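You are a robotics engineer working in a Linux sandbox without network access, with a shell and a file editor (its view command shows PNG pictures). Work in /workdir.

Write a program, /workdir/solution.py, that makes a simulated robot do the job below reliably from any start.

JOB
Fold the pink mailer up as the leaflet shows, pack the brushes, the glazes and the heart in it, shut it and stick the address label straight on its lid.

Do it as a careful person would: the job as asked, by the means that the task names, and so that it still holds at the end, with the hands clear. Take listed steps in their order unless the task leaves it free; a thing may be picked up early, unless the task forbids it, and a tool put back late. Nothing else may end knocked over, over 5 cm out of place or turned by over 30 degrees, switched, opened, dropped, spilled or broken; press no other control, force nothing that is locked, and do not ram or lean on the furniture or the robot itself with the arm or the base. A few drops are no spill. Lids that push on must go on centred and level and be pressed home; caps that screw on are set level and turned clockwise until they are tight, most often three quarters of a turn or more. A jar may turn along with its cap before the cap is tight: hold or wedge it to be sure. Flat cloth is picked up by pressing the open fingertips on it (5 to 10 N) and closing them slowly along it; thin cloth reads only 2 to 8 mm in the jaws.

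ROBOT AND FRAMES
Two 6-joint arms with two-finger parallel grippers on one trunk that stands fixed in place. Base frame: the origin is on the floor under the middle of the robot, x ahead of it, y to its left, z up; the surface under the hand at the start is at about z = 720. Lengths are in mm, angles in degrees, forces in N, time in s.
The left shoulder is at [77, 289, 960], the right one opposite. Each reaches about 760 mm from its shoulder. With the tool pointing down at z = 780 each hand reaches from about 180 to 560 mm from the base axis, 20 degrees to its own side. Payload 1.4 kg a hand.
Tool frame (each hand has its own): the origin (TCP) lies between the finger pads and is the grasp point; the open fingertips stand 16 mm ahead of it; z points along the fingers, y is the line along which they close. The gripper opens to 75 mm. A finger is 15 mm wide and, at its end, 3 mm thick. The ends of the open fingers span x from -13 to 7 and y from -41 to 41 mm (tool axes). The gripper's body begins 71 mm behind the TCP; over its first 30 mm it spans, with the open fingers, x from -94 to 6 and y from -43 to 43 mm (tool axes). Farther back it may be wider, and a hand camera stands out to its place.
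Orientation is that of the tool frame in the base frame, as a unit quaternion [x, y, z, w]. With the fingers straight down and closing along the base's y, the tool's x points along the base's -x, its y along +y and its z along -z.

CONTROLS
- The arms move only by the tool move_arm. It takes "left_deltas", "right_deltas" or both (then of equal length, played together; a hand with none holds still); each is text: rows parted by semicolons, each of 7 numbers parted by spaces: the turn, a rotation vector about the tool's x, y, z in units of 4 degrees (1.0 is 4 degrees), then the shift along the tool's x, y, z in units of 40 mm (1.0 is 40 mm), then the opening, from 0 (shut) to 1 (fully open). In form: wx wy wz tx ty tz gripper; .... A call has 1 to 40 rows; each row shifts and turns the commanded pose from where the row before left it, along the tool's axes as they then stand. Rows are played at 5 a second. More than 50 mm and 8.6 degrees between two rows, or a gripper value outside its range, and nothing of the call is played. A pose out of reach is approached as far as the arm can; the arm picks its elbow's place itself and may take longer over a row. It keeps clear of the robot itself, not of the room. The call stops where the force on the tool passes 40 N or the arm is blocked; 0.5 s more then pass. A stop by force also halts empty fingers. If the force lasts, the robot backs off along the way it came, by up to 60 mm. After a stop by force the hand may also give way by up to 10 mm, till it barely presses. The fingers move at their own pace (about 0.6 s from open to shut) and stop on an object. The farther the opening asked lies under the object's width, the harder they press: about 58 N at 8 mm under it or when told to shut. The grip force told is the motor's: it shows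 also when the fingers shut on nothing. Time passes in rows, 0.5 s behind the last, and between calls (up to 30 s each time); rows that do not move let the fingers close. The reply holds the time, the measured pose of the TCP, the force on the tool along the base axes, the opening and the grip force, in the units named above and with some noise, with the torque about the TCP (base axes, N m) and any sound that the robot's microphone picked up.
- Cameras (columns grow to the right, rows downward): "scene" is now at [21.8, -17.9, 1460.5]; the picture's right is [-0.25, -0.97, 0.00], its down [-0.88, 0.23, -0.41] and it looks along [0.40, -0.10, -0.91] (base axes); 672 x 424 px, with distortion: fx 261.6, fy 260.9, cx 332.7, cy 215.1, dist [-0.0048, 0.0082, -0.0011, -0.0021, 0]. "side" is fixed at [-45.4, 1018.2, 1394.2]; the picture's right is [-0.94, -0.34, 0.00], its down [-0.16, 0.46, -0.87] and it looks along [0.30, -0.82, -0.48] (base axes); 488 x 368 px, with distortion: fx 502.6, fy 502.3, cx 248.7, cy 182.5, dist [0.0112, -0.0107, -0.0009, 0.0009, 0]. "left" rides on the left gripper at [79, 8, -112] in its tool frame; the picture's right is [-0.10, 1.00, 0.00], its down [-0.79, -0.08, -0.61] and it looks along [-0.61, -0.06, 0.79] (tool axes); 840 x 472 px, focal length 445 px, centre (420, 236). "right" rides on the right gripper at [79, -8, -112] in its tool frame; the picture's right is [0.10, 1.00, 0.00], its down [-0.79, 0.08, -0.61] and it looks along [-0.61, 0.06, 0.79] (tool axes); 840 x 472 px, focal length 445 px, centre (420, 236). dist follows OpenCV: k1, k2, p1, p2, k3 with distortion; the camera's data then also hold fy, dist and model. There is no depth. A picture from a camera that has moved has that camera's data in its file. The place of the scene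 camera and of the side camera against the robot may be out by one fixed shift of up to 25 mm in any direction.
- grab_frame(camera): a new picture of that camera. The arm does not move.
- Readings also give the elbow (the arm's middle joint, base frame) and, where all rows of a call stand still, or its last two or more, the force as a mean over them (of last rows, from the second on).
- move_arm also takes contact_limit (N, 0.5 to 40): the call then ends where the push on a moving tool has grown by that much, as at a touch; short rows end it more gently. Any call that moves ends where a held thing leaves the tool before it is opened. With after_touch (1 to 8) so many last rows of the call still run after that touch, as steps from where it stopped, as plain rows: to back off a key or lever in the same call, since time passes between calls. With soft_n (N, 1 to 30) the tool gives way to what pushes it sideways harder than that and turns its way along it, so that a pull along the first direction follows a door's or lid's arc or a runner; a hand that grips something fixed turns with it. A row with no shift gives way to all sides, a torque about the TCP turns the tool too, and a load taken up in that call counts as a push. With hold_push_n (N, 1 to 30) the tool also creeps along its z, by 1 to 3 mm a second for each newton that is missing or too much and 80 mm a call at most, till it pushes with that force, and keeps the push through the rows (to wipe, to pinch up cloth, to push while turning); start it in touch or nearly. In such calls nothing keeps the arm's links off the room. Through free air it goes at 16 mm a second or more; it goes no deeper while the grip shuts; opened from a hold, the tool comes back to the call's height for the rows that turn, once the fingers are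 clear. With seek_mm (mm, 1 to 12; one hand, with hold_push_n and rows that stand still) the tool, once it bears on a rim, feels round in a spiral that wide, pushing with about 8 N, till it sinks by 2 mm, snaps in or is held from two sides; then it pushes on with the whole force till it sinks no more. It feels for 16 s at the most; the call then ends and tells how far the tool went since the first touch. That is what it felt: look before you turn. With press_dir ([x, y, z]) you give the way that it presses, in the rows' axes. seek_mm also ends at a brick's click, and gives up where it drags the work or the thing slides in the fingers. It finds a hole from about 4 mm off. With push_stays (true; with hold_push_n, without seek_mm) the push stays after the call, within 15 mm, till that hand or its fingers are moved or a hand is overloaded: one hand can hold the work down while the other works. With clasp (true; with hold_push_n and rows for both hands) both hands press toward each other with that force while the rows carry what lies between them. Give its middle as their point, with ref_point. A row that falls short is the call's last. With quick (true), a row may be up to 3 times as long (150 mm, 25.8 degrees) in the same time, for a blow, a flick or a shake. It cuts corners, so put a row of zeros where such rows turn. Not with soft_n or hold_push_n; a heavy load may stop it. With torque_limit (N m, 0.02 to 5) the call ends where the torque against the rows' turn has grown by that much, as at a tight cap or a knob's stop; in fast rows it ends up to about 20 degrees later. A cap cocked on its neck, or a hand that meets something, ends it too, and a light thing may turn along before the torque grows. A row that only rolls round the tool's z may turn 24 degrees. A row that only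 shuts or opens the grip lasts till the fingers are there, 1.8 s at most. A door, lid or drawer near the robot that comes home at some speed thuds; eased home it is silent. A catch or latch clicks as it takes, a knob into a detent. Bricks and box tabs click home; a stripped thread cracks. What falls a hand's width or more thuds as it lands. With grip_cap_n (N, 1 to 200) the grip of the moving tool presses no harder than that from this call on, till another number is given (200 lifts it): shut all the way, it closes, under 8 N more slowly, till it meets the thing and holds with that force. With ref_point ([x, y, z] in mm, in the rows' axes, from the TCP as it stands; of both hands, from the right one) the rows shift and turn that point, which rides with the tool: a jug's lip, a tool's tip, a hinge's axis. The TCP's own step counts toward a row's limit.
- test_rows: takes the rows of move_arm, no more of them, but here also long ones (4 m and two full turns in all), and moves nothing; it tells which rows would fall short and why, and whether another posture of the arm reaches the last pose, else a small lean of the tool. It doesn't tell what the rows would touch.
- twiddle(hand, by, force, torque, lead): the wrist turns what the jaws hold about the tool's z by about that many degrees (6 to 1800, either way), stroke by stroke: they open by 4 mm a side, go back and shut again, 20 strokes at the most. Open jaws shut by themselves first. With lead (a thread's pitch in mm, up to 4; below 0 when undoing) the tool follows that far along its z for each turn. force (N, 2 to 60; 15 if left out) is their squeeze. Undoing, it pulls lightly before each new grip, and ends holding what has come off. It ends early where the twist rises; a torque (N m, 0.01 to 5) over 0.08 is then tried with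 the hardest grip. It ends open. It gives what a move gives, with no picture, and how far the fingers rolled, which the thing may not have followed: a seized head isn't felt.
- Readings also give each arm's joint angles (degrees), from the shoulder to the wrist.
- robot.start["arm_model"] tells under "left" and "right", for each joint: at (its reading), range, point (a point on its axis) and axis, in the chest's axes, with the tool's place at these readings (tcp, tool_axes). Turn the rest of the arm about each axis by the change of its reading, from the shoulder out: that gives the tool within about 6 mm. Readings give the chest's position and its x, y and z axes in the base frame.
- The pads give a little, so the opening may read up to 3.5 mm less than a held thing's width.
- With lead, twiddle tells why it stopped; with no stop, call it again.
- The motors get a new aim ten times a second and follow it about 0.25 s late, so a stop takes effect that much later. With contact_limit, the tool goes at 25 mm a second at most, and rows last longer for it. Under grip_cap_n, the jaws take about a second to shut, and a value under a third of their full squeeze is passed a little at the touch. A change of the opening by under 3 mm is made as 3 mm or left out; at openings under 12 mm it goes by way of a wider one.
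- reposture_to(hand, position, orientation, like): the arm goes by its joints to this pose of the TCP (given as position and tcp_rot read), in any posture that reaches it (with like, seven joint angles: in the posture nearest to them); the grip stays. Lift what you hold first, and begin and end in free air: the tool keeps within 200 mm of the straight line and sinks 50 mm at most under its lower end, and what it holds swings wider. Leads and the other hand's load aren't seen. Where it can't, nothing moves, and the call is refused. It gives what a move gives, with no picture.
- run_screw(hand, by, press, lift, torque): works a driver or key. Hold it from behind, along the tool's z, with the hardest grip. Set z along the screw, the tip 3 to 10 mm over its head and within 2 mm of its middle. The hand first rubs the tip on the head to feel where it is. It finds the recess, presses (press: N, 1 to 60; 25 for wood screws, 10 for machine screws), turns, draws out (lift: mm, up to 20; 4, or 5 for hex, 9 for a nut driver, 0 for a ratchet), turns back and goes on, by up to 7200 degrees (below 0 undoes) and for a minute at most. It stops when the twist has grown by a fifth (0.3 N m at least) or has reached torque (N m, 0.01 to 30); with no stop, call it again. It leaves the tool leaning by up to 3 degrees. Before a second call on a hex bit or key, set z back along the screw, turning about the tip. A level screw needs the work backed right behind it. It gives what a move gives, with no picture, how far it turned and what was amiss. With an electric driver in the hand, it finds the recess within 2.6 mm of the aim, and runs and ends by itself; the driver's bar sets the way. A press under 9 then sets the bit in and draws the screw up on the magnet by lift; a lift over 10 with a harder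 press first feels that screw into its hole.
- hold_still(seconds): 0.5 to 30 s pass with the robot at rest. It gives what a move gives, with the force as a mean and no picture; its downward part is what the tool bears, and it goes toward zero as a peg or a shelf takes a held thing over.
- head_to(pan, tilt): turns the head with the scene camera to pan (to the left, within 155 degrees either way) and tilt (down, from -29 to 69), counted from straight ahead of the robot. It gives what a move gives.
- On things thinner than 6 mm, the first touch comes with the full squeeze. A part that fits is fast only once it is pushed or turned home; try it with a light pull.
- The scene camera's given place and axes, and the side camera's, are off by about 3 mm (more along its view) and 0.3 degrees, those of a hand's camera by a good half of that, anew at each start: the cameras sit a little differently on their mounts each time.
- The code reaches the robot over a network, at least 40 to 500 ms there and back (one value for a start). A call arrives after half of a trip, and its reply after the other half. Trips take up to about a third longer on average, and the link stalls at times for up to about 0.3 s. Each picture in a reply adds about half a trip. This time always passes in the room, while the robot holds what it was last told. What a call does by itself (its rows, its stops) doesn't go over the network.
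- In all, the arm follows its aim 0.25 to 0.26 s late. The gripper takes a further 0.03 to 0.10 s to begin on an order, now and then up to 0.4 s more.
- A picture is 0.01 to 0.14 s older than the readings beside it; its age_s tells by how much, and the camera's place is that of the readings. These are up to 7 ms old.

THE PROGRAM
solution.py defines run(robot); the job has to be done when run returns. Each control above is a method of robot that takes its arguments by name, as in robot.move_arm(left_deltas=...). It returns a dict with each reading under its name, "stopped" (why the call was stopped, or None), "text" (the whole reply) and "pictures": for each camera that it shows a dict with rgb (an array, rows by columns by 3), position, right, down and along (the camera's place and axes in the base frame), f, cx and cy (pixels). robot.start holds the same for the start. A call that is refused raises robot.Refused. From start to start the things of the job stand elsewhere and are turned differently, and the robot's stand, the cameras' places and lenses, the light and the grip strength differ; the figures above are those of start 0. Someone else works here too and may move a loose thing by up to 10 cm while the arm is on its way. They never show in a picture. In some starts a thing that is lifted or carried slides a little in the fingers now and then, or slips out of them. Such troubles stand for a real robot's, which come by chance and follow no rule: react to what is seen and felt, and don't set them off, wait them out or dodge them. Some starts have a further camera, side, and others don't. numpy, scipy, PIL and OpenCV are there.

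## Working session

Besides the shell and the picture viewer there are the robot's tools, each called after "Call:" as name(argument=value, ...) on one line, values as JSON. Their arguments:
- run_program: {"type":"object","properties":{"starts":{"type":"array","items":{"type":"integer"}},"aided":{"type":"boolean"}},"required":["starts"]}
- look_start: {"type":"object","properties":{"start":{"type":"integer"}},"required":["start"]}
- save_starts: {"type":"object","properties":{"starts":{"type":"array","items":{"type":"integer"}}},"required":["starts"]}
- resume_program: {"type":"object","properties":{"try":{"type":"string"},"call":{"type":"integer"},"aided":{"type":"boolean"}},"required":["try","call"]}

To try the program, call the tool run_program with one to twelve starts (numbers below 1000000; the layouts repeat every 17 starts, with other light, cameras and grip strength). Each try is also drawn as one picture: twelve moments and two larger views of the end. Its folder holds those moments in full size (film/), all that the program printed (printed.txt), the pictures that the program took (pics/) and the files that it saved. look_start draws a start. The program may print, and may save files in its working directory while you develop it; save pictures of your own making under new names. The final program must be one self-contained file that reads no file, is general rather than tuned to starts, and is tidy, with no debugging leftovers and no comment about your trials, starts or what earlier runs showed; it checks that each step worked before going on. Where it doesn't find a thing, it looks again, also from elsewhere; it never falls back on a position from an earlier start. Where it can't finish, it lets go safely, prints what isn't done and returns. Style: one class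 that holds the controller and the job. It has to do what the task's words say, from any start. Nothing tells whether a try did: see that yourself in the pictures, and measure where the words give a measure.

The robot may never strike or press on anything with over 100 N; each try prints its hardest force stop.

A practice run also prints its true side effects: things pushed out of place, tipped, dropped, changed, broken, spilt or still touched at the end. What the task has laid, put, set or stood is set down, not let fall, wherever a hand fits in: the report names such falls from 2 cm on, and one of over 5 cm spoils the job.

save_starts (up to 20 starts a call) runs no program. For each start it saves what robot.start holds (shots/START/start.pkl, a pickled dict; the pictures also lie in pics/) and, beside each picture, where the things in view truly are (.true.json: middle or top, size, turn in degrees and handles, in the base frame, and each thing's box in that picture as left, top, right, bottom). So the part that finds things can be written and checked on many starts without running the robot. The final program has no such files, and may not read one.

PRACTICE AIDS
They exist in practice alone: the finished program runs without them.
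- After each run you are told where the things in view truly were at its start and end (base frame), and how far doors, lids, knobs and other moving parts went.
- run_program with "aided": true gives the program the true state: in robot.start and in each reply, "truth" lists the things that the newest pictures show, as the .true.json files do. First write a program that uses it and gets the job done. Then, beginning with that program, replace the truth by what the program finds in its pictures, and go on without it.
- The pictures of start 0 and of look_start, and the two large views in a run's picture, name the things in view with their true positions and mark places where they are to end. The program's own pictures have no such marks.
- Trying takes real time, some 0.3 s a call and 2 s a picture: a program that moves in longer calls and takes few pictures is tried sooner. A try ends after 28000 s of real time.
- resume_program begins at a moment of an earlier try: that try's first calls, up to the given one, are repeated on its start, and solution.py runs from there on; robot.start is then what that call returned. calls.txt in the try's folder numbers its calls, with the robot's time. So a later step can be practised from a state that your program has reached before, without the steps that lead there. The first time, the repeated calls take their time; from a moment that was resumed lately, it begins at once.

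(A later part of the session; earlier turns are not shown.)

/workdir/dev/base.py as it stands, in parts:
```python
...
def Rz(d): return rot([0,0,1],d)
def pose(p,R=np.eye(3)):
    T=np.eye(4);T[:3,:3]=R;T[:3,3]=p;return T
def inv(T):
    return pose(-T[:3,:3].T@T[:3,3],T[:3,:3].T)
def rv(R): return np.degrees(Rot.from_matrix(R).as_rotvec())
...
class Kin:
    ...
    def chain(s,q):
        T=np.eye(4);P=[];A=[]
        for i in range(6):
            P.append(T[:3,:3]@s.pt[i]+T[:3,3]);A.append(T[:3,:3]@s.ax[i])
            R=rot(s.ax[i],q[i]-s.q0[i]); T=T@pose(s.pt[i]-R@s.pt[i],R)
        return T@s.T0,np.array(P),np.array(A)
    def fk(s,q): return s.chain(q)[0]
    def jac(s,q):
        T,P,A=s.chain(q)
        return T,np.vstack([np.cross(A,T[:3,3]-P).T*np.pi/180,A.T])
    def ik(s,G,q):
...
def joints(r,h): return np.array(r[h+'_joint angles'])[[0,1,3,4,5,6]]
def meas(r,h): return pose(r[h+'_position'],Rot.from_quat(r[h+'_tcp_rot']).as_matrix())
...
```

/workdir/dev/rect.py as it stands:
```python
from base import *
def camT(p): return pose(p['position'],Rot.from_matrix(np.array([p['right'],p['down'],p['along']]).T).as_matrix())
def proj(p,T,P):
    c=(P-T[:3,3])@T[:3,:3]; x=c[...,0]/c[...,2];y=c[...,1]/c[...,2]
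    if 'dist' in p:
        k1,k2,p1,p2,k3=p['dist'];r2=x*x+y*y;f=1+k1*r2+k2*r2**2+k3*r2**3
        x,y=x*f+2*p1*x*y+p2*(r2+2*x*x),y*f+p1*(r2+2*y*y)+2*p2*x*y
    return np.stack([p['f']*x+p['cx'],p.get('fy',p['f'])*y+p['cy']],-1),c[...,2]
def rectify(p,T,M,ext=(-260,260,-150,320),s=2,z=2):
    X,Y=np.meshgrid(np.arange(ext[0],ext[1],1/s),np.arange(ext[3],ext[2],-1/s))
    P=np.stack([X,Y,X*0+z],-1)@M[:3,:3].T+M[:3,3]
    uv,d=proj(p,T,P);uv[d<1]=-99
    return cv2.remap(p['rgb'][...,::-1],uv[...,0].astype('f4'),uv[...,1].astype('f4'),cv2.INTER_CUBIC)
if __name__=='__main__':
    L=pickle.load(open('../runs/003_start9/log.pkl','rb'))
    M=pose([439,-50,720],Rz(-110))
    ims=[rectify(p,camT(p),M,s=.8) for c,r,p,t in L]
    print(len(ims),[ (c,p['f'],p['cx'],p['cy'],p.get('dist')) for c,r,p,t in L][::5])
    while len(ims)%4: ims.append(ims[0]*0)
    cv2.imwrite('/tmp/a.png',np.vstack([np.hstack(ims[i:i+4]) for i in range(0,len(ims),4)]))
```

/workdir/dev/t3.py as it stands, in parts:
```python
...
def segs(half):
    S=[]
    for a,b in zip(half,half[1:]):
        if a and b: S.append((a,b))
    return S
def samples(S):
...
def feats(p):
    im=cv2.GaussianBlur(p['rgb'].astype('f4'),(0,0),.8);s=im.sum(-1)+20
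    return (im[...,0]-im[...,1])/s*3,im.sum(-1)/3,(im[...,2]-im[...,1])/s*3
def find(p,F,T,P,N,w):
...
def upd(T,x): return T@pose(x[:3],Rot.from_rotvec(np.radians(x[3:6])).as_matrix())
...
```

```bash
cd /workdir; ls runs/; cat runs/004*/printed.txt | cut -c1-200; du -sh runs; df -h .
```

```text
002_start9
003_start9
004_start2
004_start28
004_start7
004_start8
392M	runs
Filesystem      Size  Used Avail Use% Mounted on
/dev/vda        252G  1.9G   80G   3% /
```

```bash
cd /workdir/dev && cat > t4.py <<'EOF'
from t3 import *
import t3
half=[(11,-121.9),(95,-121.9),None,(95,-120),(124,-118.1),(149.9,-103.9),(150,-66),(146,-62),None,(152,-60.5),(161.2,-60.5),None,(161.2,-56.7),(229.3,-53.5),(229.3,53.5),(161.2,56.7),None,(161.2,60.6),(152,60.6),None,(146,62),(150,66),(150,104.2),(124,118.5),(100,119.9),None,(97,126.3),(105,130),(115,138),(128.3,152.7),(141.1,174.5),(141.1,212),(87.7,230.5),None,(82.7,238),(82.7,273),None,(61,294.2),(0,294.2)]
P,N,I=samples(segs(half))
LOC={'':(0,0),' back wall':(0,59),' front wall':(0,-59),' lid':(0,122),' left inner wall':(-168.2,0),' right inner wall':(168.2,0),' left outer wall':(-98.2,0),' right outer wall':(98.2,0),' left wall top':(-161.2,0),' right wall top':(161.2,0),' left back ear':(-95,91.1),' right back ear':(95,91.1),' left front ear':(-95,-91.1),' right front ear':(95,-91.1)}
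ALL={}
for s in(8,7,2,28):
  am,L=pickle.load(open(f'../runs/004_start{s}/log.pkl','rb'))
  T={t['name']:t for l in L for t in l[3]}
  A=np.array([v for k,v in LOC.items() if 'pink mailer'+k in T]);B=np.array([T['pink mailer'+k].get('pivot',T['pink mailer']['centre'])[:2] for k in LOC if 'pink mailer'+k in T])
  x=least_squares(lambda x:(A@Rz(x[2])[:2,:2].T+x[:2]-B).ravel(),[*B[0],T['pink mailer']['yaw']]).x;print(x)
  M=pose([x[0],x[1],720],Rz(x[2]));out=[]
  for c,r,p,t in L[:-4]:
    T0=inv(M)@camT(p);F=feats(p);x=np.zeros(6)
    for w in(60,45,30,20,12,8,5,4,3):
        g,q,nn=find(p,F,upd(T0,x),P,N,w)
        S=least_squares(lambda x:np.r_[((proj(p,upd(T0,x),P[g])[0]-q[g])*nn[g]).sum(1),x*w/100],x,loss='cauchy',f_scale=w/4);x=S.x
    if c=='scene': print('scene',g.sum(),(M@upd(T0,x))[:3,3]-p['position'],x[3:]);continue
    out.append((c,joints(r,c),meas(r,c),camT(p),M@upd(T0,x),S.jac.T@S.jac,g.sum(),np.median(abs(S.fun)),r[c+'_contact_force']))
  ALL[s]=(am,out)
  print([(int(o[6]),round(float(o[7]),1)) for o in out])
pickle.dump(ALL,open('/tmp/cal.pkl','wb'))
am,L=pickle.load(open(f'../runs/004_start8/log.pkl','rb'))
ims=[cv2.rotate(l[2]['rgb'][...,::-1],cv2.ROTATE_180) for l in L[-4:]]
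im=np.vstack([np.hstack(ims[:2]),np.hstack(ims[2:])]);cv2.imwrite('/tmp/a.png',(255*(im/255.)**.6).astype('u1'))
EOF
python3 t4.py
```

```text
[375.35  -1.03 -75.59]
scene 487 [ -1.    -4.01 -18.54] [ 0.17  0.3  -0.2 ]
[(161, 0.0), (216, 0.0), (160, 0.0), (287, 0.0), (254, 0.0), (189, 0.0), (253, 0.0), (177, 0.0), (219, 0.0), (291, 0.1), (287, 0.1), (212, 0.1), (103, 0.1), (240, 0.0), (269, 0.0), (275, 0.0), (157, 0.1), (281, 0.0), (232, 0.0), (295, 0.0), (186, 0.0), (351, 0.0), (253, 0.0), (352, 0.0), (330, 0.0), (264, 0.0), (171, 0.0), (288, 0.0), (223, 0.0), (188, 0.0), (251, 0.0), (254, 0.0), (231, 0.0), (107, 0.0), (247, 0.0), (305, 0.0), (206, 0.0), (225, 0.0), (202, 0.1), (146, 0.0), (254, 0.0), (189, 0.0), (230, 0.0), (104, 0.0)]
[335.33 -11.9  -84.07]
scene 407 [ -2.26   9.95 -17.54] [ 0.26 -0.1  -0.13]
[(220, 0.0), (199, 0.0), (194, 0.0), (170, 0.0), (240, 0.0), (134, 0.0), (77, 0.3), (178, 0.0), (288, 0.0), (258, 0.0), (172, 0.0), (197, 0.0), (220, 0.0), (101, 0.1), (234, 0.0), (146, 0.1), (122, 0.1), (272, 0.0), (118, 0.1), (155, 0.0), (206, 0.0), (219, 0.0), (149, 0.0), (173, 0.0), (127, 0.0), (190, 0.0), (224, 0.0), (145, 0.0), (168, 0.0), (223, 0.0), (175, 0.0), (22, 0.1), (184, 0.1), (192, 0.0), (128, 0.0), (191, 0.0), (137, 0.0), (55, 0.1), (174, 0.0), (81, 0.0), (220, 0.0), (212, 0.0), (143, 0.0), (188, 0.0)]
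[322.36 -21.67 -79.42]
scene 426 [-7.56 -2.68 -7.72] [ 0.06 -0.11  0.21]
[(186, 0.0), (248, 0.1), (209, 0.0), (181, 0.0), (161, 0.0), (193, 0.0), (211, 0.0), (201, 0.0), (132, 0.1), (133, 0.1), (165, 0.0), (178, 0.0), (264, 0.0), (203, 0.0), (218, 0.0), (209, 0.0), (230, 0.0), (158, 0.0), (234, 0.0), (95, 0.1), (112, 0.0), (94, 0.0), (182, 0.1), (159, 0.1), (200, 0.0), (174, 0.0), (200, 0.0), (157, 0.1), (176, 0.0), (201, 0.1), (180, 0.0), (147, 0.1), (245, 0.0), (156, 0.0), (163, 0.0), (174, 0.0), (189, 0.0), (184, 0.0), (127, 0.1), (144, 0.0), (113, 0.1), (146, 0.0), (132, 0.0), (181, 0.0)]
[311.01  15.97 -79.41]
scene 437 [ -2.86   6.76 -11.98] [ 0.08  0.27 -0.15]
[(255, 0.0), (143, 0.1), (173, 0.0), (262, 0.0), (162, 0.1), (258, 0.0), (280, 0.1), (182, 0.0), (139, 0.0), (194, 0.0), (168, 0.0), (155, 0.0), (211, 0.0), (277, 0.0), (138, 0.1), (213, 0.0), (219, 0.0), (178, 0.0), (246, 0.0), (173, 0.0), (219, 0.0), (130, 0.0), (203, 0.1), (246, 0.0), (244, 0.0), (83, 0.0), (216, 0.0), (234, 0.0), (85, 0.0), (140, 0.0), (250, 0.0), (216, 0.0), (189, 0.0), (167, 0.0), (175, 0.0), (233, 0.0), (231, 0.0), (188, 0.0), (247, 0.0), (216, 0.0), (199, 0.0), (156, 0.0), (154, 0.0), (207, 0.0)]
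```

View /tmp/a.png

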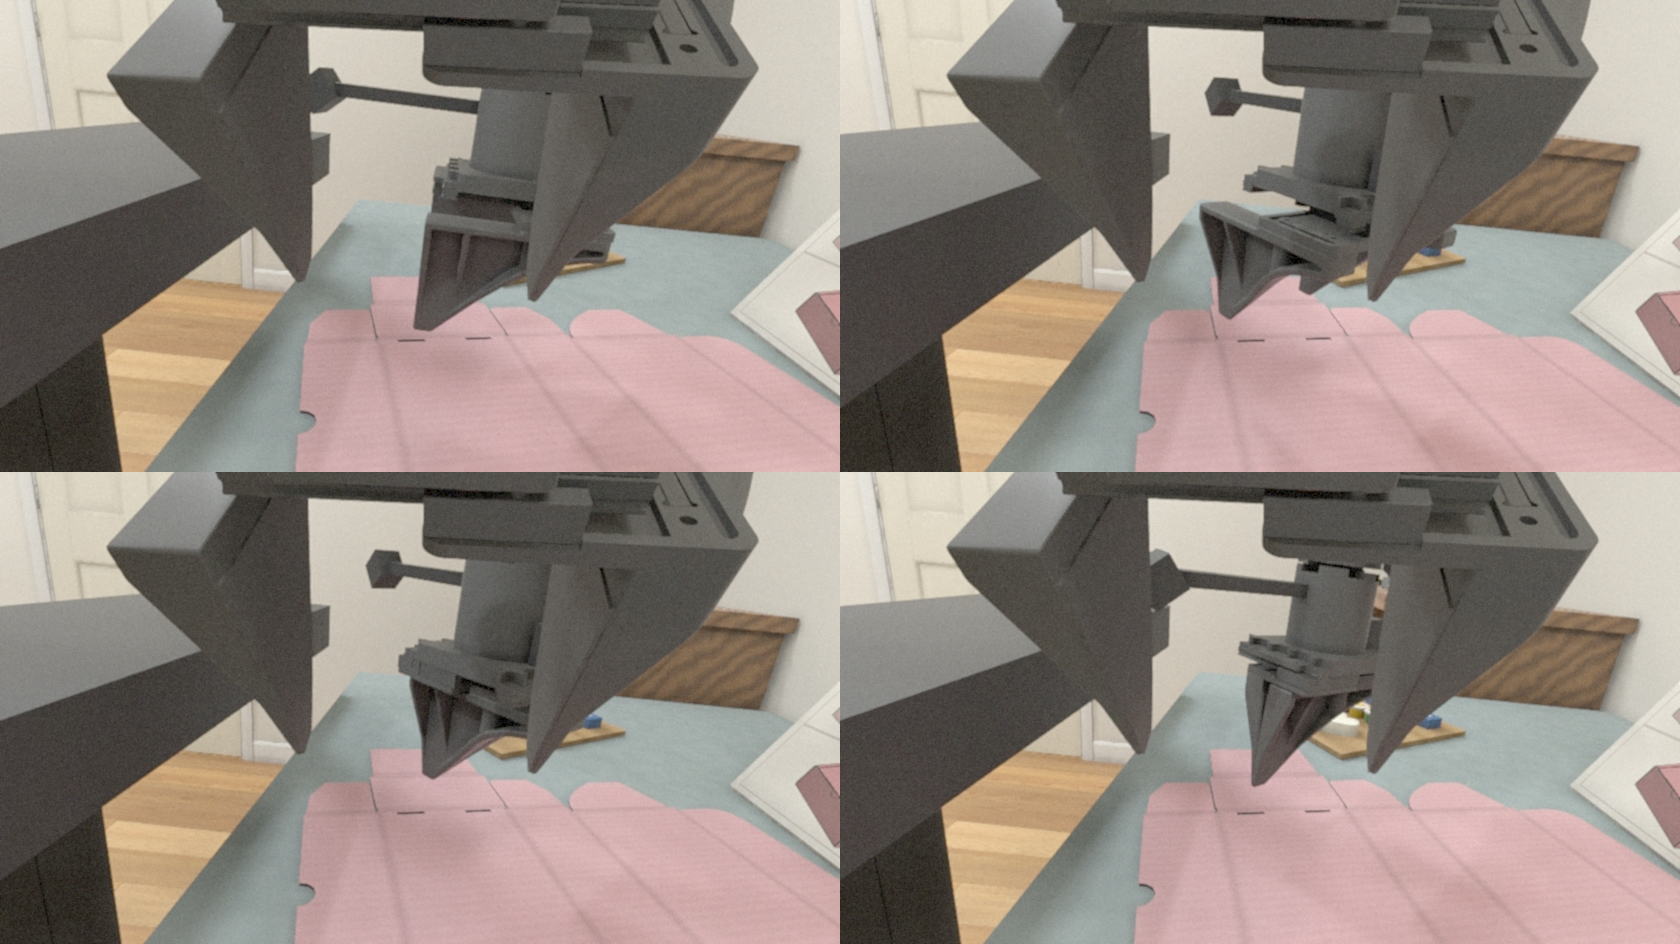

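```bash
cd /workdir/dev && cat > t5.py <<'EOF'
from base import *
from scipy.optimize import least_squares
np.set_printoptions(precision=2)
ALL=pickle.load(open('/tmp/cal.pkl','rb'))
def small(x): return pose(x[:3],Rot.from_rotvec(np.radians(x[3:6])).as_matrix())
def grav(K,q):
    T,P,A=K.chain(q)
    pts=[(P[1]+P[2])/2,(P[2]+P[3])/2,P[4],(T@[-44,0,-100,1])[:3]];ms=[1.4,1.0,.8,.7];first=[1,2,3,5]
    tau=np.zeros(6)
    for p,m,f in zip(pts,ms,first):
        for j in range(f+1): tau[j]+=np.cross(p-P[j],[0,0,-9.81*m])@A[j]/1000
    return tau
for model in ['q','q+cam','q+cam+g','q+cam+g+base','q+cam+g+base+gain']:
  print(model)
  for s,(am,out) in ALL.items():
    for h in('right','left'):
        K=Kin({'arm_model':am},h);O=[o for o in out if o[0]==h and o[6]>100]
        G=[grav(K,o[1]) for o in O]
        def pred(x,o,g):
            dq=x[:6].copy()
            if '+g' in model: dq+=x[12:18]*g
            if 'gain' in model: dq+=x[24:30]*(o[1]-[30,40,70,50,90,0])/50
            T=K.fk(o[1]+dq)@inv(K.fk(o[1]))@o[3]
            if 'cam' in model: T=T@small(x[6:12])
            if 'base' in model: T=pose(K.pt[0])@small(x[18:24])@pose(-K.pt[0])@T
            return T
        def err(x,o,g):
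            D=inv(o[4])@pred(x,o,g);return np.r_[D[:3,3],rv(D[:3,:3])]
        W=[np.linalg.cholesky(np.linalg.inv(np.linalg.inv(o[5])*4+np.diag([.3,.3,.3,.05,.05,.05])**2)).T for o in O]
        sig=np.r_[[3]*6,[2]*3,[.3]*3,[.5]*6,[3]*3,[1]*3,[1]*6]
        x=least_squares(lambda x:np.concatenate([w@err(x,o,g) for o,g,w in zip(O,G,W)]+[x/sig]),np.zeros(30),loss='soft_l1',max_nfev=12).x
        E=[]
        for o,g in zip(O,G):
            X=inv(o[3])@o[2];a=pred(x,o,g)@X;b=o[4]@X;E.append(np.r_[b[:3,3]-a[:3,3],rv(b[:3,:3]@a[:3,:3].T)])
        print(s,h,'rms',np.sqrt(np.mean(np.square(E),0)),'dq',x[:6],*( ['cam',x[6:12],'g',x[12:18]] if model=='q+cam+g' else ['base',x[18:24],'gain',x[24:]] if 'gain' in model else []))
EOF
time python3 t5.py
```

```text
q
8 right rms [3.14 2.11 2.57 0.36 0.26 0.26] dq [ 0.67 -2.83  4.36 -4.43  0.89  1.78]
8 left rms [1.1  2.3  1.53 0.22 0.25 0.19] dq [-0.98  0.96 -0.53  0.9  -0.97 -2.65]
7 right rms [2.24 2.96 2.19 0.22 0.37 0.33] dq [-1.36  2.77 -2.43  2.68 -0.16 -3.91]
7 left rms [1.46 1.69 1.05 0.19 0.26 0.34] dq [-0.8   0.77 -0.67  1.25  0.34  0.41]
2 right rms [3.39 4.2  2.6  0.61 0.44 0.51] dq [ 1.55 -2.97  4.33 -5.84  1.22  0.  ]
2 left rms [1.82 1.46 1.95 0.25 0.27 0.29] dq [-1.18 -0.39  2.03 -1.27 -2.16  2.3 ]
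28 right rms [3.59 2.96 2.88 0.49 0.45 0.47] dq [ 0.41 -1.33  2.14 -3.5  -1.24 -4.57]
28 left rms [1.26 1.85 1.14 0.18 0.23 0.18] dq [-0.76  0.95 -0.75  0.73 -0.39 -1.1 ]
q+cam
8 right rms [2.84 2.21 2.79 0.35 0.26 0.28] dq [ 0.79 -2.14  3.46 -4.3   0.95  1.82]
8 left rms [1.42 1.78 1.29 0.22 0.25 0.18] dq [-1.04  0.48 -0.17  0.98 -1.08 -2.62]
7 right rms [2.58 2.83 1.35 0.19 0.31 0.3 ] dq [-1.3   1.64 -1.96  3.35 -0.09 -3.85]
7 left rms [0.99 1.33 1.3  0.17 0.25 0.32] dq [-0.76  1.51 -0.96  0.99  0.2   0.46]
2 right rms [3.21 4.17 2.87 0.91 0.37 0.55] dq [ 1.59 -2.59  4.02 -5.96  1.22 -0.26]
2 left rms [1.72 1.95 1.17 0.4  0.24 0.22] dq [-1.47  0.35  1.31 -1.03 -2.34  2.2 ]
28 right rms [2.82 2.82 2.43 0.6  0.49 0.44] dq [ 0.2  -0.93  2.3  -3.88 -1.49 -4.26]
28 left rms [0.83 1.54 0.9  0.19 0.13 0.15] dq [-0.84  0.61 -0.28  0.69 -0.34 -1.19]
q+cam+g
8 right rms [3.48 2.13 3.23 0.35 0.76 0.41] dq [ 0.45 -1.39  0.46 -3.02  0.43  1.16] cam [ 0.4  -0.7  -0.66  0.03 -0.27  0.13] g [ 0.   -0.08  0.54 -0.79  0.35 -0.  ]
8 left rms [1.19 1.38 1.04 0.19 0.15 0.18] dq [-1.07  0.35  0.31  1.09 -1.1  -2.71] cam [-1.28 -1.6   3.71 -0.04  0.13  0.14] g [ 0.    0.01 -0.18  0.95 -0.25 -0.  ]
7 right rms [1.13 2.61 1.29 0.41 0.15 0.27] dq [-1.34  2.81 -2.57  2.64 -0.22 -4.  ] cam [-1.18 -0.57  3.15 -0.13  0.1   0.09] g [-0.   -0.06  0.03  0.77 -2.23 -0.  ]
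7 left rms [0.74 1.   0.94 0.23 0.11 0.31] dq [-0.7   1.22 -1.17  0.9   0.19  0.47] cam [ 0.73  1.4  -0.45 -0.06  0.15  0.07] g [ 0.   -0.03  0.08  0.69  0.68  0.  ]
2 right rms [2.71 3.24 1.52 0.53 0.73 0.42] dq [ 1.63 -3.75  0.99 -4.68  1.1   0.59] cam [ 0.62 -1.22 -1.62  0.17 -0.02 -0.58] g [ 0.    0.15  0.44 -0.27  0.85 -0.  ]
2 left rms [1.99 1.29 1.98 0.18 0.38 0.4 ] dq [-1.15 -0.52 -0.1  -0.86 -1.99  1.66] cam [-0.48 -0.22 -0.36 -0.11  0.16 -0.55] g [0.   0.04 0.31 0.24 0.52 0.  ]
28 right rms [1.99 3.54 2.96 0.73 0.69 0.57] dq [ 0.2  -1.35  0.43 -2.58 -1.77 -3.16] cam [-0.59 -0.2  -0.25 -0.41  0.36 -1.84] g [ 0.    0.04  0.31 -0.63  0.19 -0.  ]
28 left rms [0.64 1.26 0.88 0.23 0.1  0.15] dq [-0.83  0.25 -0.74  0.53 -0.41 -1.17] cam [-0.18 -0.24  3.41 -0.25 -0.04  0.01] g [-0.    0.01  0.09  0.65  0.09 -0.  ]
q+cam+g+base
8 right rms [3.04 1.74 2.38 0.31 0.5  0.23] dq [ 0.31 -0.76  0.36 -2.88  0.25  1.31]
8 left rms [0.55 0.9  0.36 0.09 0.1  0.14] dq [-0.43  0.45 -0.05  0.97 -1.6  -2.17]
7 right rms [1.71 2.12 0.67 0.32 0.15 0.19] dq [-0.67  2.2  -1.5   2.19 -0.85 -3.76]
7 left rms [0.78 0.92 0.83 0.26 0.18 0.25] dq [-0.38  0.23 -0.17  0.81 -0.2   0.18]
2 right rms [1.55 3.98 1.58 0.5  0.32 0.5 ] dq [ 0.66 -2.58  3.1  -5.04  0.62 -0.05]
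2 left rms [1.75 1.01 1.57 0.2  0.37 0.28] dq [-0.59 -0.3  -0.05 -0.9  -2.38  1.71]
28 right rms [1.75 2.06 1.95 0.43 0.51 0.34] dq [ 0.14 -1.    0.48 -2.77 -2.35 -2.97]
28 left rms [0.5  0.67 0.36 0.07 0.09 0.14] dq [-0.16 -1.16  0.52  0.52 -0.75 -0.43]
q+cam+g+base+gain
8 right rms [2.71 1.47 2.2  0.23 0.65 0.36] dq [ 0.32 -0.65  0.26 -2.57  0.3   1.32] base [-0.66 -0.05 -0.33  0.09 -1.06  0.31] gain [ 0.05  1.08  0.22 -0.59 -0.57  0.27]
8 left rms [0.53 0.8  0.36 0.07 0.1  0.14] dq [-0.44  0.5  -0.28  1.19 -1.65 -2.09] base [ 4.54  0.37 -0.93  0.3  -0.78  0.17] gain [-0.27 -0.15 -0.05 -0.16 -0.3   0.04]
7 right rms [4.54 2.49 2.58 0.46 0.78 0.6 ] dq [-0.48  0.55 -0.13  0.94 -0.03 -1.91] base [ 0.42 -0.01  0.07 -0.63  0.16 -0.47] gain [-0.53 -0.89 -0.01 -0.04  0.29 -0.28]
7 left rms [0.68 0.54 0.4  0.14 0.11 0.17] dq [-0.16  0.47 -0.76  0.99 -0.52  0.48] base [ 2.09  1.21  0.09  0.37 -0.86  0.11] gain [-0.58 -0.56  0.07  0.14 -0.57 -0.03]
2 right rms [4.97 2.36 4.58 0.85 2.07 0.55] dq [ 0.64 -0.37 -0.01 -1.12  0.27  0.02] base [-0.26 -0.02 -0.12  0.02 -0.62  0.64] gain [ 0.11  0.57 -0.17 -0.16 -0.19  0.07]
2 left rms [1.39 0.8  1.35 0.21 0.28 0.23] dq [-0.51 -0.2  -0.08 -0.78 -2.52  1.94] base [-0.33 -0.05 -0.16  0.19 -0.94  0.5 ] gain [-0.22  0.06 -0.11 -0.46 -0.54  0.08]
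28 right rms [2.06 1.82 2.21 0.68 0.29 0.38] dq [ 0.18 -0.63  0.1  -2.92 -2.46 -3.02] base [-0.46 -0.08 -0.33 -0.84 -0.95  0.17] gain [-0.18  0.84  0.2  -0.45 -0.5  -0.01]
28 left rms [0.47 0.71 0.34 0.06 0.08 0.12] dq [-0.14 -0.13 -0.33  0.6  -0.78 -0.44] base [ 5.01  1.5  -0.9   0.45 -0.36  0.02] gain [-0.29  0.16  0.06 -0.02 -0.17 -0.01]
real	1m19.572s
user	1m19.104s
sys	0m0.166s
```

```bash
cd /workdir/dev && cat > t6.py <<'EOF'
from base import *
np.set_printoptions(precision=1,formatter={'float':lambda x:'%5.1f'%x})
ALL=pickle.load(open('/tmp/cal.pkl','rb'))
def grav(K,q):
    T,P,A=K.chain(q)
    pts=[(P[1]+P[2])/2,(P[2]+P[3])/2,P[4],(T@[-44,0,-100,1])[:3]];ms=[1.4,1.0,.8,.7];first=[1,2,3,5]
    tau=np.zeros(6)
    for p,m,f in zip(pts,ms,first):
        for j in range(f+1): tau[j]+=np.cross(p-P[j],[0,0,-9.81*m])@A[j]/1000
    return tau
for s in(8,2):
    am,out=ALL[s]
    for h in('right',):
        K=Kin({'arm_model':am},h);O=[o for o in out if o[0]==h]
        qp=O[0][1]
        for o in O:
            G=o[4]@inv(o[3])@K.fk(o[1]);q,e,m=K.ik(G,o[1])
            print(o[1].round().astype(int),q-o[1],''.join('+' if d>0 else '-' for d in o[1]-qp),grav(K,o[1])[1:5],o[6]);qp=o[1]
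EOF
time python3 t6.py
```

```text
[ 48  39  97  16  92 -39] [  1.0  -2.2   3.6  -3.8   1.7   2.1] ------ [ 10.4   5.2   1.0  -0.0] 161
[30 50 66 63 86 87] [  1.3  -3.9   6.6  -5.8   1.0   2.5] -+-+-+ [ 11.5   5.2   0.3   0.0] 216
[ 43  53  66  64  81 -17] [  0.9  -3.1   5.6  -5.4   1.4   2.4] ++++-- [ 11.6   5.0   0.2   0.1] 160
[ 26  30 108  28  70  -8] [  0.9  -3.0   4.3  -4.3   1.3   2.0] --+--+ [  8.9   4.8   0.7   0.2] 287
[ 50  35  87  43 106  45] [  1.7  -2.7   4.5  -4.3   1.4   2.7] ++-+++ [ 10.2   5.4   0.7  -0.1] 254
[ 56  43  75  62  97 -44] [  1.4  -2.0   3.4  -3.8   1.6   3.0] ++-+-- [ 10.8   5.1   0.3  -0.1] 189
[27 41 81 63 87 17] [  1.0  -3.5   5.4  -5.0   1.0   2.4] --++-+ [ 10.3   4.9   0.2   0.0] 253
[ 41  31 117   0 103 -45] [  1.1  -2.2   3.1  -3.3   1.7   2.1] +-+-+- [  8.9   4.6   1.1  -0.1] 177
[ 40  29  88  48  79 -80] [  1.2  -2.7   3.6  -4.0   1.7   2.2] ---+-- [  9.5   5.5   0.7   0.1] 219
[ 10  22 123  10  61 -21] [  0.3  -3.1   4.0  -3.8   0.9   1.4] --+--+ [  7.7   4.7   0.9   0.2] 291
[ 28  42  83  48  70 -44] [  0.5  -3.0   4.8  -4.7   1.2   1.8] ++-++- [ 10.6   5.1   0.5   0.2] 287
[23 44 80 54 85 19] [  1.0  -3.8   6.0  -5.4   1.0   2.2] -+-+++ [ 10.8   5.0   0.3   0.0] 212
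[ 54  53  72  56 104 -55] [  1.1  -2.3   4.2  -4.5   1.4   2.8] ++-++- [ 11.5   4.9   0.3  -0.1] 103
[35 40 77 69 71 -5] [  1.2  -3.4   5.4  -5.4   1.3   2.5] --++-+ [ 10.3   4.9   0.1   0.1] 240
[50 48 53 84 96  6] [  1.5  -3.8   6.6  -5.7   1.1   2.9] ++-+++ [ 11.3   5.1   0.2  -0.0] 269
[38 40 82 55 91 -2] [  1.2  -3.0   4.7  -4.4   1.3   2.6] --+--- [ 10.4   5.1   0.4  -0.0] 275
[28 42 92 47 76 26] [  0.9  -3.2   5.1  -5.1   1.0   2.1] -++--+ [ 10.1   4.6   0.3   0.1] 157
[ 29   3 130  22  90   1] [  1.2  -3.6   3.2  -2.6   1.4   2.4] +-+-+- [  5.7   5.3   0.9   0.0] 281
[ 40  58  47  76  81 -10] [  0.9  -4.7   8.6  -6.8   1.4   2.4] ++-+-- [ 12.2   5.2   0.3   0.1] 232
[ 31  16 129   7  67 -23] [  1.3  -2.7   3.3  -3.6   1.7   2.1] --+--- [  7.0   4.8   1.0   0.2] 295
[ 20  30 100  43  76  77] [  1.1  -3.5   4.8  -4.7   0.9   2.3] -+-+++ [  9.1   4.9   0.5   0.1] 186
[ 14  16 123  18  62 -54] [  0.3  -2.8   3.2  -3.2   1.0   1.3] --+--- [  7.2   4.9   0.9   0.2] 351
[ 43  44  62  69 100 -17] [  2.0  -3.6   5.9  -6.2   1.7   0.8] ------ [ 11.1   5.4   0.5  -0.1] 186
[ 29  33 100  48  68 -18] [  2.1  -3.7   5.2  -6.6   1.9   1.0] --+--- [  9.2   4.6   0.3   0.2] 248
[ 46  35  84  73 107 109] [  2.4  -2.3   3.4  -5.1   1.1   1.6] ++-+++ [  9.5   4.8  -0.0  -0.1] 209
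[ 44  22 106  41  86 -33] [  2.9  -2.6   3.2  -4.9   2.5   1.4] --+--- [  8.3   5.1   0.6   0.0] 181
[ 44  53  66  65 112  20] [  2.3  -3.0   5.5  -6.1   1.4   1.1] ++-+++ [ 11.6   5.0   0.2  -0.2] 161
[ 49  19 134  -5 104 -10] [  3.1  -2.0   2.5  -3.9   3.4   1.4] +-+--- [  7.0   4.3   1.1  -0.1] 193
[ 59  29 100  56 114 -12] [  2.9  -1.1   1.6  -3.5   1.6   2.4] ++-++- [  8.6   4.6   0.2  -0.2] 211
[ 38  22 112  26  76  44] [  2.6  -3.1   4.1  -5.7   2.6   0.9] --+--+ [  8.3   5.1   0.8   0.1] 201
[ 52  18 125  28 107 -81] [  3.1  -2.0   2.4  -3.9   2.4   2.1] +-+++- [  7.0   4.4   0.6  -0.1] 132
[ 42  42  76  57  74 -87] [  2.1  -3.5   5.3  -6.6   2.4   0.9] -+-+-- [ 10.8   5.3   0.5   0.1] 133
[29 41 89 46 73 35] [  1.9  -3.7   5.7  -6.9   1.8   0.6] --+--+ [ 10.3   4.9   0.4   0.1] 165
[25 47 81 59 84 42] [  2.0  -3.9   6.1  -7.1   1.4   0.8] -+-+++ [ 10.7   4.6   0.1   0.0] 178
[ 30   9 122  36  91  15] [  2.6  -3.6   3.5  -4.3   2.1   1.5] +-+-+- [  6.3   5.0   0.6  -0.0] 264
[19 41 93 46 76 -8] [  1.6  -4.1   6.2  -7.0   1.6   0.4] -+-+-- [ 10.0   4.6   0.3   0.1] 203
[ 18  46  74  72  73 -48] [  1.5  -4.8   7.5  -8.1   1.4   0.3] -+-+-- [ 10.7   4.7  -0.0   0.1] 218
[ 45  14 128  22  90 -24] [  3.4  -2.6   2.7  -4.3   2.8   2.0] +-+-++ [  6.7   4.6   0.7   0.0] 209
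[ 37   4 130  19  76 -27] [  3.3  -3.5   3.3  -4.6   3.3   1.5] --+--- [  5.9   5.2   1.0   0.1] 230
[ 60  46  78  50 110 -25] [  2.3  -1.4   2.6  -4.3   2.1   1.3] ++-+++ [ 11.1   5.2   0.5  -0.2] 158
[ 36  28 111  18  79  -9] [  2.4  -3.0   4.2  -5.6   2.7   0.7] --+--+ [  8.8   4.9   0.9   0.1] 234
[ 55  38  79  78 104 -57] [  2.6  -2.2   3.5  -5.4   1.3   2.1] ++-++- [  9.9   4.7  -0.1  -0.1] 95
[ 50  43  88  42 101 -63] [  2.3  -2.4   4.0  -5.5   2.0   0.9] -++--- [ 10.6   4.9   0.5  -0.1] 112
[ 49  54  61  74  77 -11] [  2.3  -3.1   5.3  -7.0   1.8   1.1] -+-+-+ [ 11.6   4.9   0.1   0.1] 94
real	0m0.542s
user	0m0.606s
sys	0m0.064s
```

```bash
cd /workdir/dev && cat > t7.py <<'EOF'
from base import *
np.set_printoptions(precision=2,formatter={'float':lambda x:'%5.2f'%x})
ALL=pickle.load(open('/tmp/cal.pkl','rb'))
def grav(K,q):
    T,P,A=K.chain(q)
    pts=[(P[1]+P[2])/2,(P[2]+P[3])/2,P[4],(T@[-44,0,-100,1])[:3]];ms=[1.4,1.0,.8,.7];first=[1,2,3,5]
    tau=np.zeros(6)
    for p,m,f in zip(pts,ms,first):
        for j in range(f+1): tau[j]+=np.cross(p-P[j],[0,0,-9.81*m])@A[j]/1000
    return tau
def tw(p,a,at): return np.r_[np.cross(a,at-p)*np.pi/180,a]
def tr(a): return np.r_[a,0,0,0]
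def cols(K,o,qp):
    q=o[1];T,P,A=K.chain(q);C=o[3];at=C[:3,3];g=grav(K,q);F={}
    J=np.array([tw(P[j],A[j],at) for j in range(6)])
    F['q']=J*2
    F['baseT']=np.array([tr(a)*3 for a in np.eye(3)]);F['baseR']=np.array([tw(P[0],a,at)*.7 for a in np.eye(3)[:2]])
    F['camT']=np.array([tr(a)*1.5 for a in C[:3,:3].T]);F['camR']=np.array([tw(at,a,at)*.3 for a in C[:3,:3].T])
    F['g']=(J*(g-[0,10,5,.5,0,0])[:,None])[1:5]*np.array([.2,.3,1,1])[:,None]
    F['gain']=J*((q-[30,40,70,50,90,0])/60)[:,None]*.5
    F['lash']=J*np.sign(q-qp)[:,None]*.2
    u=lambda v:v/np.linalg.norm(v)
    F['len']=np.array([tr(u(P[2]-P[1])),tr(u(P[3]-P[2])),tr(A[1]),tr(A[4]),tr(np.cross(A[3],A[4]))])*2
    F['skew']=np.array([tw(P[1],u(np.cross(A[0],A[1])),at),tw(P[2],u(P[2]-P[1]),at),tw(P[2],u(np.cross(A[1],P[2]-P[1])),at),tw(P[3],u(P[3]-P[2]),at),tw(P[4],np.cross(A[3],A[4]),at),tw(P[5],np.cross(A[4],A[5]),at)])*.5
    F['sin']=np.vstack([J*np.sin(np.radians(2*q))[:,None],J*np.cos(np.radians(2*q))[:,None]])*.3
    return F
D={}
for s,(am,out) in ALL.items():
    for h in('right','left'):
        K=Kin({'arm_model':am},h);O=[o for o in out if o[0]==h];qp=O[0][1];R=[]
        for o in O:
            e=np.r_[o[4][:3,3]-o[3][:3,3],rv(o[4][:3,:3]@o[3][:3,:3].T)]
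            B=np.kron(np.eye(2),o[4][:3,:3]);cov=B@(np.linalg.inv(o[5])*4+np.diag([.2,.2,.2,.04,.04,.04])**2)@B.T
            if o[6]>100:R.append((cols(K,o,qp),e,np.linalg.cholesky(np.linalg.inv(cov)).T,o[2][:3,3]-o[3][:3,3]))
            qp=o[1]
        D[s,h]=R
def fit(R,ks):
    A=np.vstack([w@np.vstack([F[k] for k in ks]).T for F,e,w,_ in R]);b=np.concatenate([w@e for F,e,w,_ in R])
    return np.linalg.solve(A.T@A+np.eye(A.shape[1]),A.T@b)
def loo(ks):
    E=[]
    for R in D.values():
        for i in range(len(R)):
            x=fit(R[:i]+R[i+1:],ks);F,e,w,d=R[i];r=e-np.vstack([F[k] for k in ks]).T@x
            E.append(np.r_[r[:3]+np.cross(np.radians(r[3:]),d),r[3:]])
    return np.sqrt(np.mean(np.square(E),0))
ks=['q'];allk=list(D[8,'left'][0][0])
print(ks,loo(ks))
while len(ks)<len(allk):
    sc={k:loo(ks+[k]) for k in allk if k not in ks};k=min(sc,key=lambda k:np.linalg.norm(sc[k]*[1,1,1,3,3,3]));ks.append(k);print(k,sc[k])
for key,R in D.items():
    x=fit(R,ks);i=0;print(key,end=' ')
    for k in ks[:7]:
        n=len(R[0][0][k]);print(k,x[i:i+n],end=' ');i+=n
    print()
EOF
time python3 t7.py
```

```text
['q'] [ 2.75  2.69  2.24  0.40  0.44  0.41]
baseT [ 1.67  2.01  1.51  0.34  0.31  0.29]
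baseR [ 1.24  1.49  0.89  0.20  0.20  0.18]
camT [ 0.90  1.00  0.55  0.19  0.19  0.18]
lash [ 0.78  0.84  0.50  0.17  0.16  0.13]
g [ 0.69  0.72  0.48  0.15  0.13  0.13]
camR [ 0.62  0.65  0.49  0.12  0.10  0.11]
sin [ 0.60  0.67  0.50  0.11  0.10  0.13]
skew [ 0.60  0.66  0.48  0.11  0.10  0.13]
len [ 0.61  0.68  0.49  0.11  0.10  0.13]
gain [ 0.61  0.69  0.48  0.11  0.10  0.15]
(8, 'right') q [ 0.21  0.24  0.13 -1.58  0.02  0.76] baseT [-3.62 -0.07 -0.08] baseR [ 0.13 -1.62] camT [-0.69 -0.42 -1.82] lash [-0.45 -0.08 -0.07 -0.12 -0.25 -0.23] g [ 0.28 -0.08  0.67  0.85] camR [ 0.46  0.05  0.54] 
(8, 'left') q [-0.09  0.16  0.12  0.51 -0.73 -0.94] baseT [ 2.35  0.11 -0.62] baseR [ 0.61 -1.14] camT [-0.12 -0.30  0.30] lash [-0.62 -0.18  0.00 -0.03 -0.28 -0.36] g [ 0.22  0.05  0.62  0.47] camR [-0.62  0.36  0.52] 
(7, 'right') q [-0.13  0.39 -0.01  1.11 -0.40 -1.42] baseT [ 4.27  0.60 -0.75] baseR [-0.43 -1.46] camT [-0.66 -0.37  2.90] lash [-0.33 -0.12  0.08 -0.04 -0.00 -0.26] g [ 0.28  0.26  0.60  0.24] camR [-0.75 -0.06  0.05] 
(7, 'left') q [-0.38  0.25  0.17  0.55 -0.28  0.53] baseT [ 1.83  0.52 -0.60] baseR [ 0.52 -1.36] camT [ 0.57  0.83  0.06] lash [-0.61 -0.22  0.02 -0.11 -0.32  0.05] g [ 0.01 -0.12  0.81  0.86] camR [-0.29  0.59  0.06] 
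(2, 'right') q [-0.15 -0.02  0.28 -2.36  0.66 -0.40] baseT [-4.71  1.87 -0.25] baseR [-0.31 -1.02] camT [ 0.34  0.67 -1.56] lash [-0.43 -0.16 -0.06 -0.03 -0.32 -0.32] g [ 0.19 -0.62  0.87  0.61] camR [ 0.06  0.07 -0.16] 
(2, 'left') q [-0.42  0.45  0.09 -0.25 -1.65  1.51] baseT [ 0.28  1.40 -0.73] baseR [ 0.80 -2.35] camT [-0.37  0.03 -0.28] lash [-0.54 -0.13  0.01  0.10 -0.21 -0.16] g [ 0.09 -0.36  0.92  0.25] camR [-0.15  0.12 -0.04] 
(28, 'right') q [-0.29  0.19  0.16 -1.56 -0.89 -2.36] baseT [-3.07  0.25 -0.14] baseR [-0.69 -1.53] camT [ 0.16  1.44  1.18] lash [-0.73 -0.06 -0.02 -0.04 -0.27 -0.18] g [ 0.11 -0.06  0.43  0.29] camR [-0.40  0.17 -0.39] 
(28, 'left') q [-0.01 -0.10  0.28  0.27 -0.45 -0.18] baseT [ 1.69  0.14 -0.34] baseR [ 0.60 -0.69] camT [ 0.12  0.21  0.82] lash [-0.67 -0.13 -0.06 -0.16 -0.29 -0.11] g [ 0.19 -0.14  0.72 -0.11] camR [-1.00  0.02  0.00] 
real	0m2.191s
user	0m2.278s
sys	0m0.061s
```

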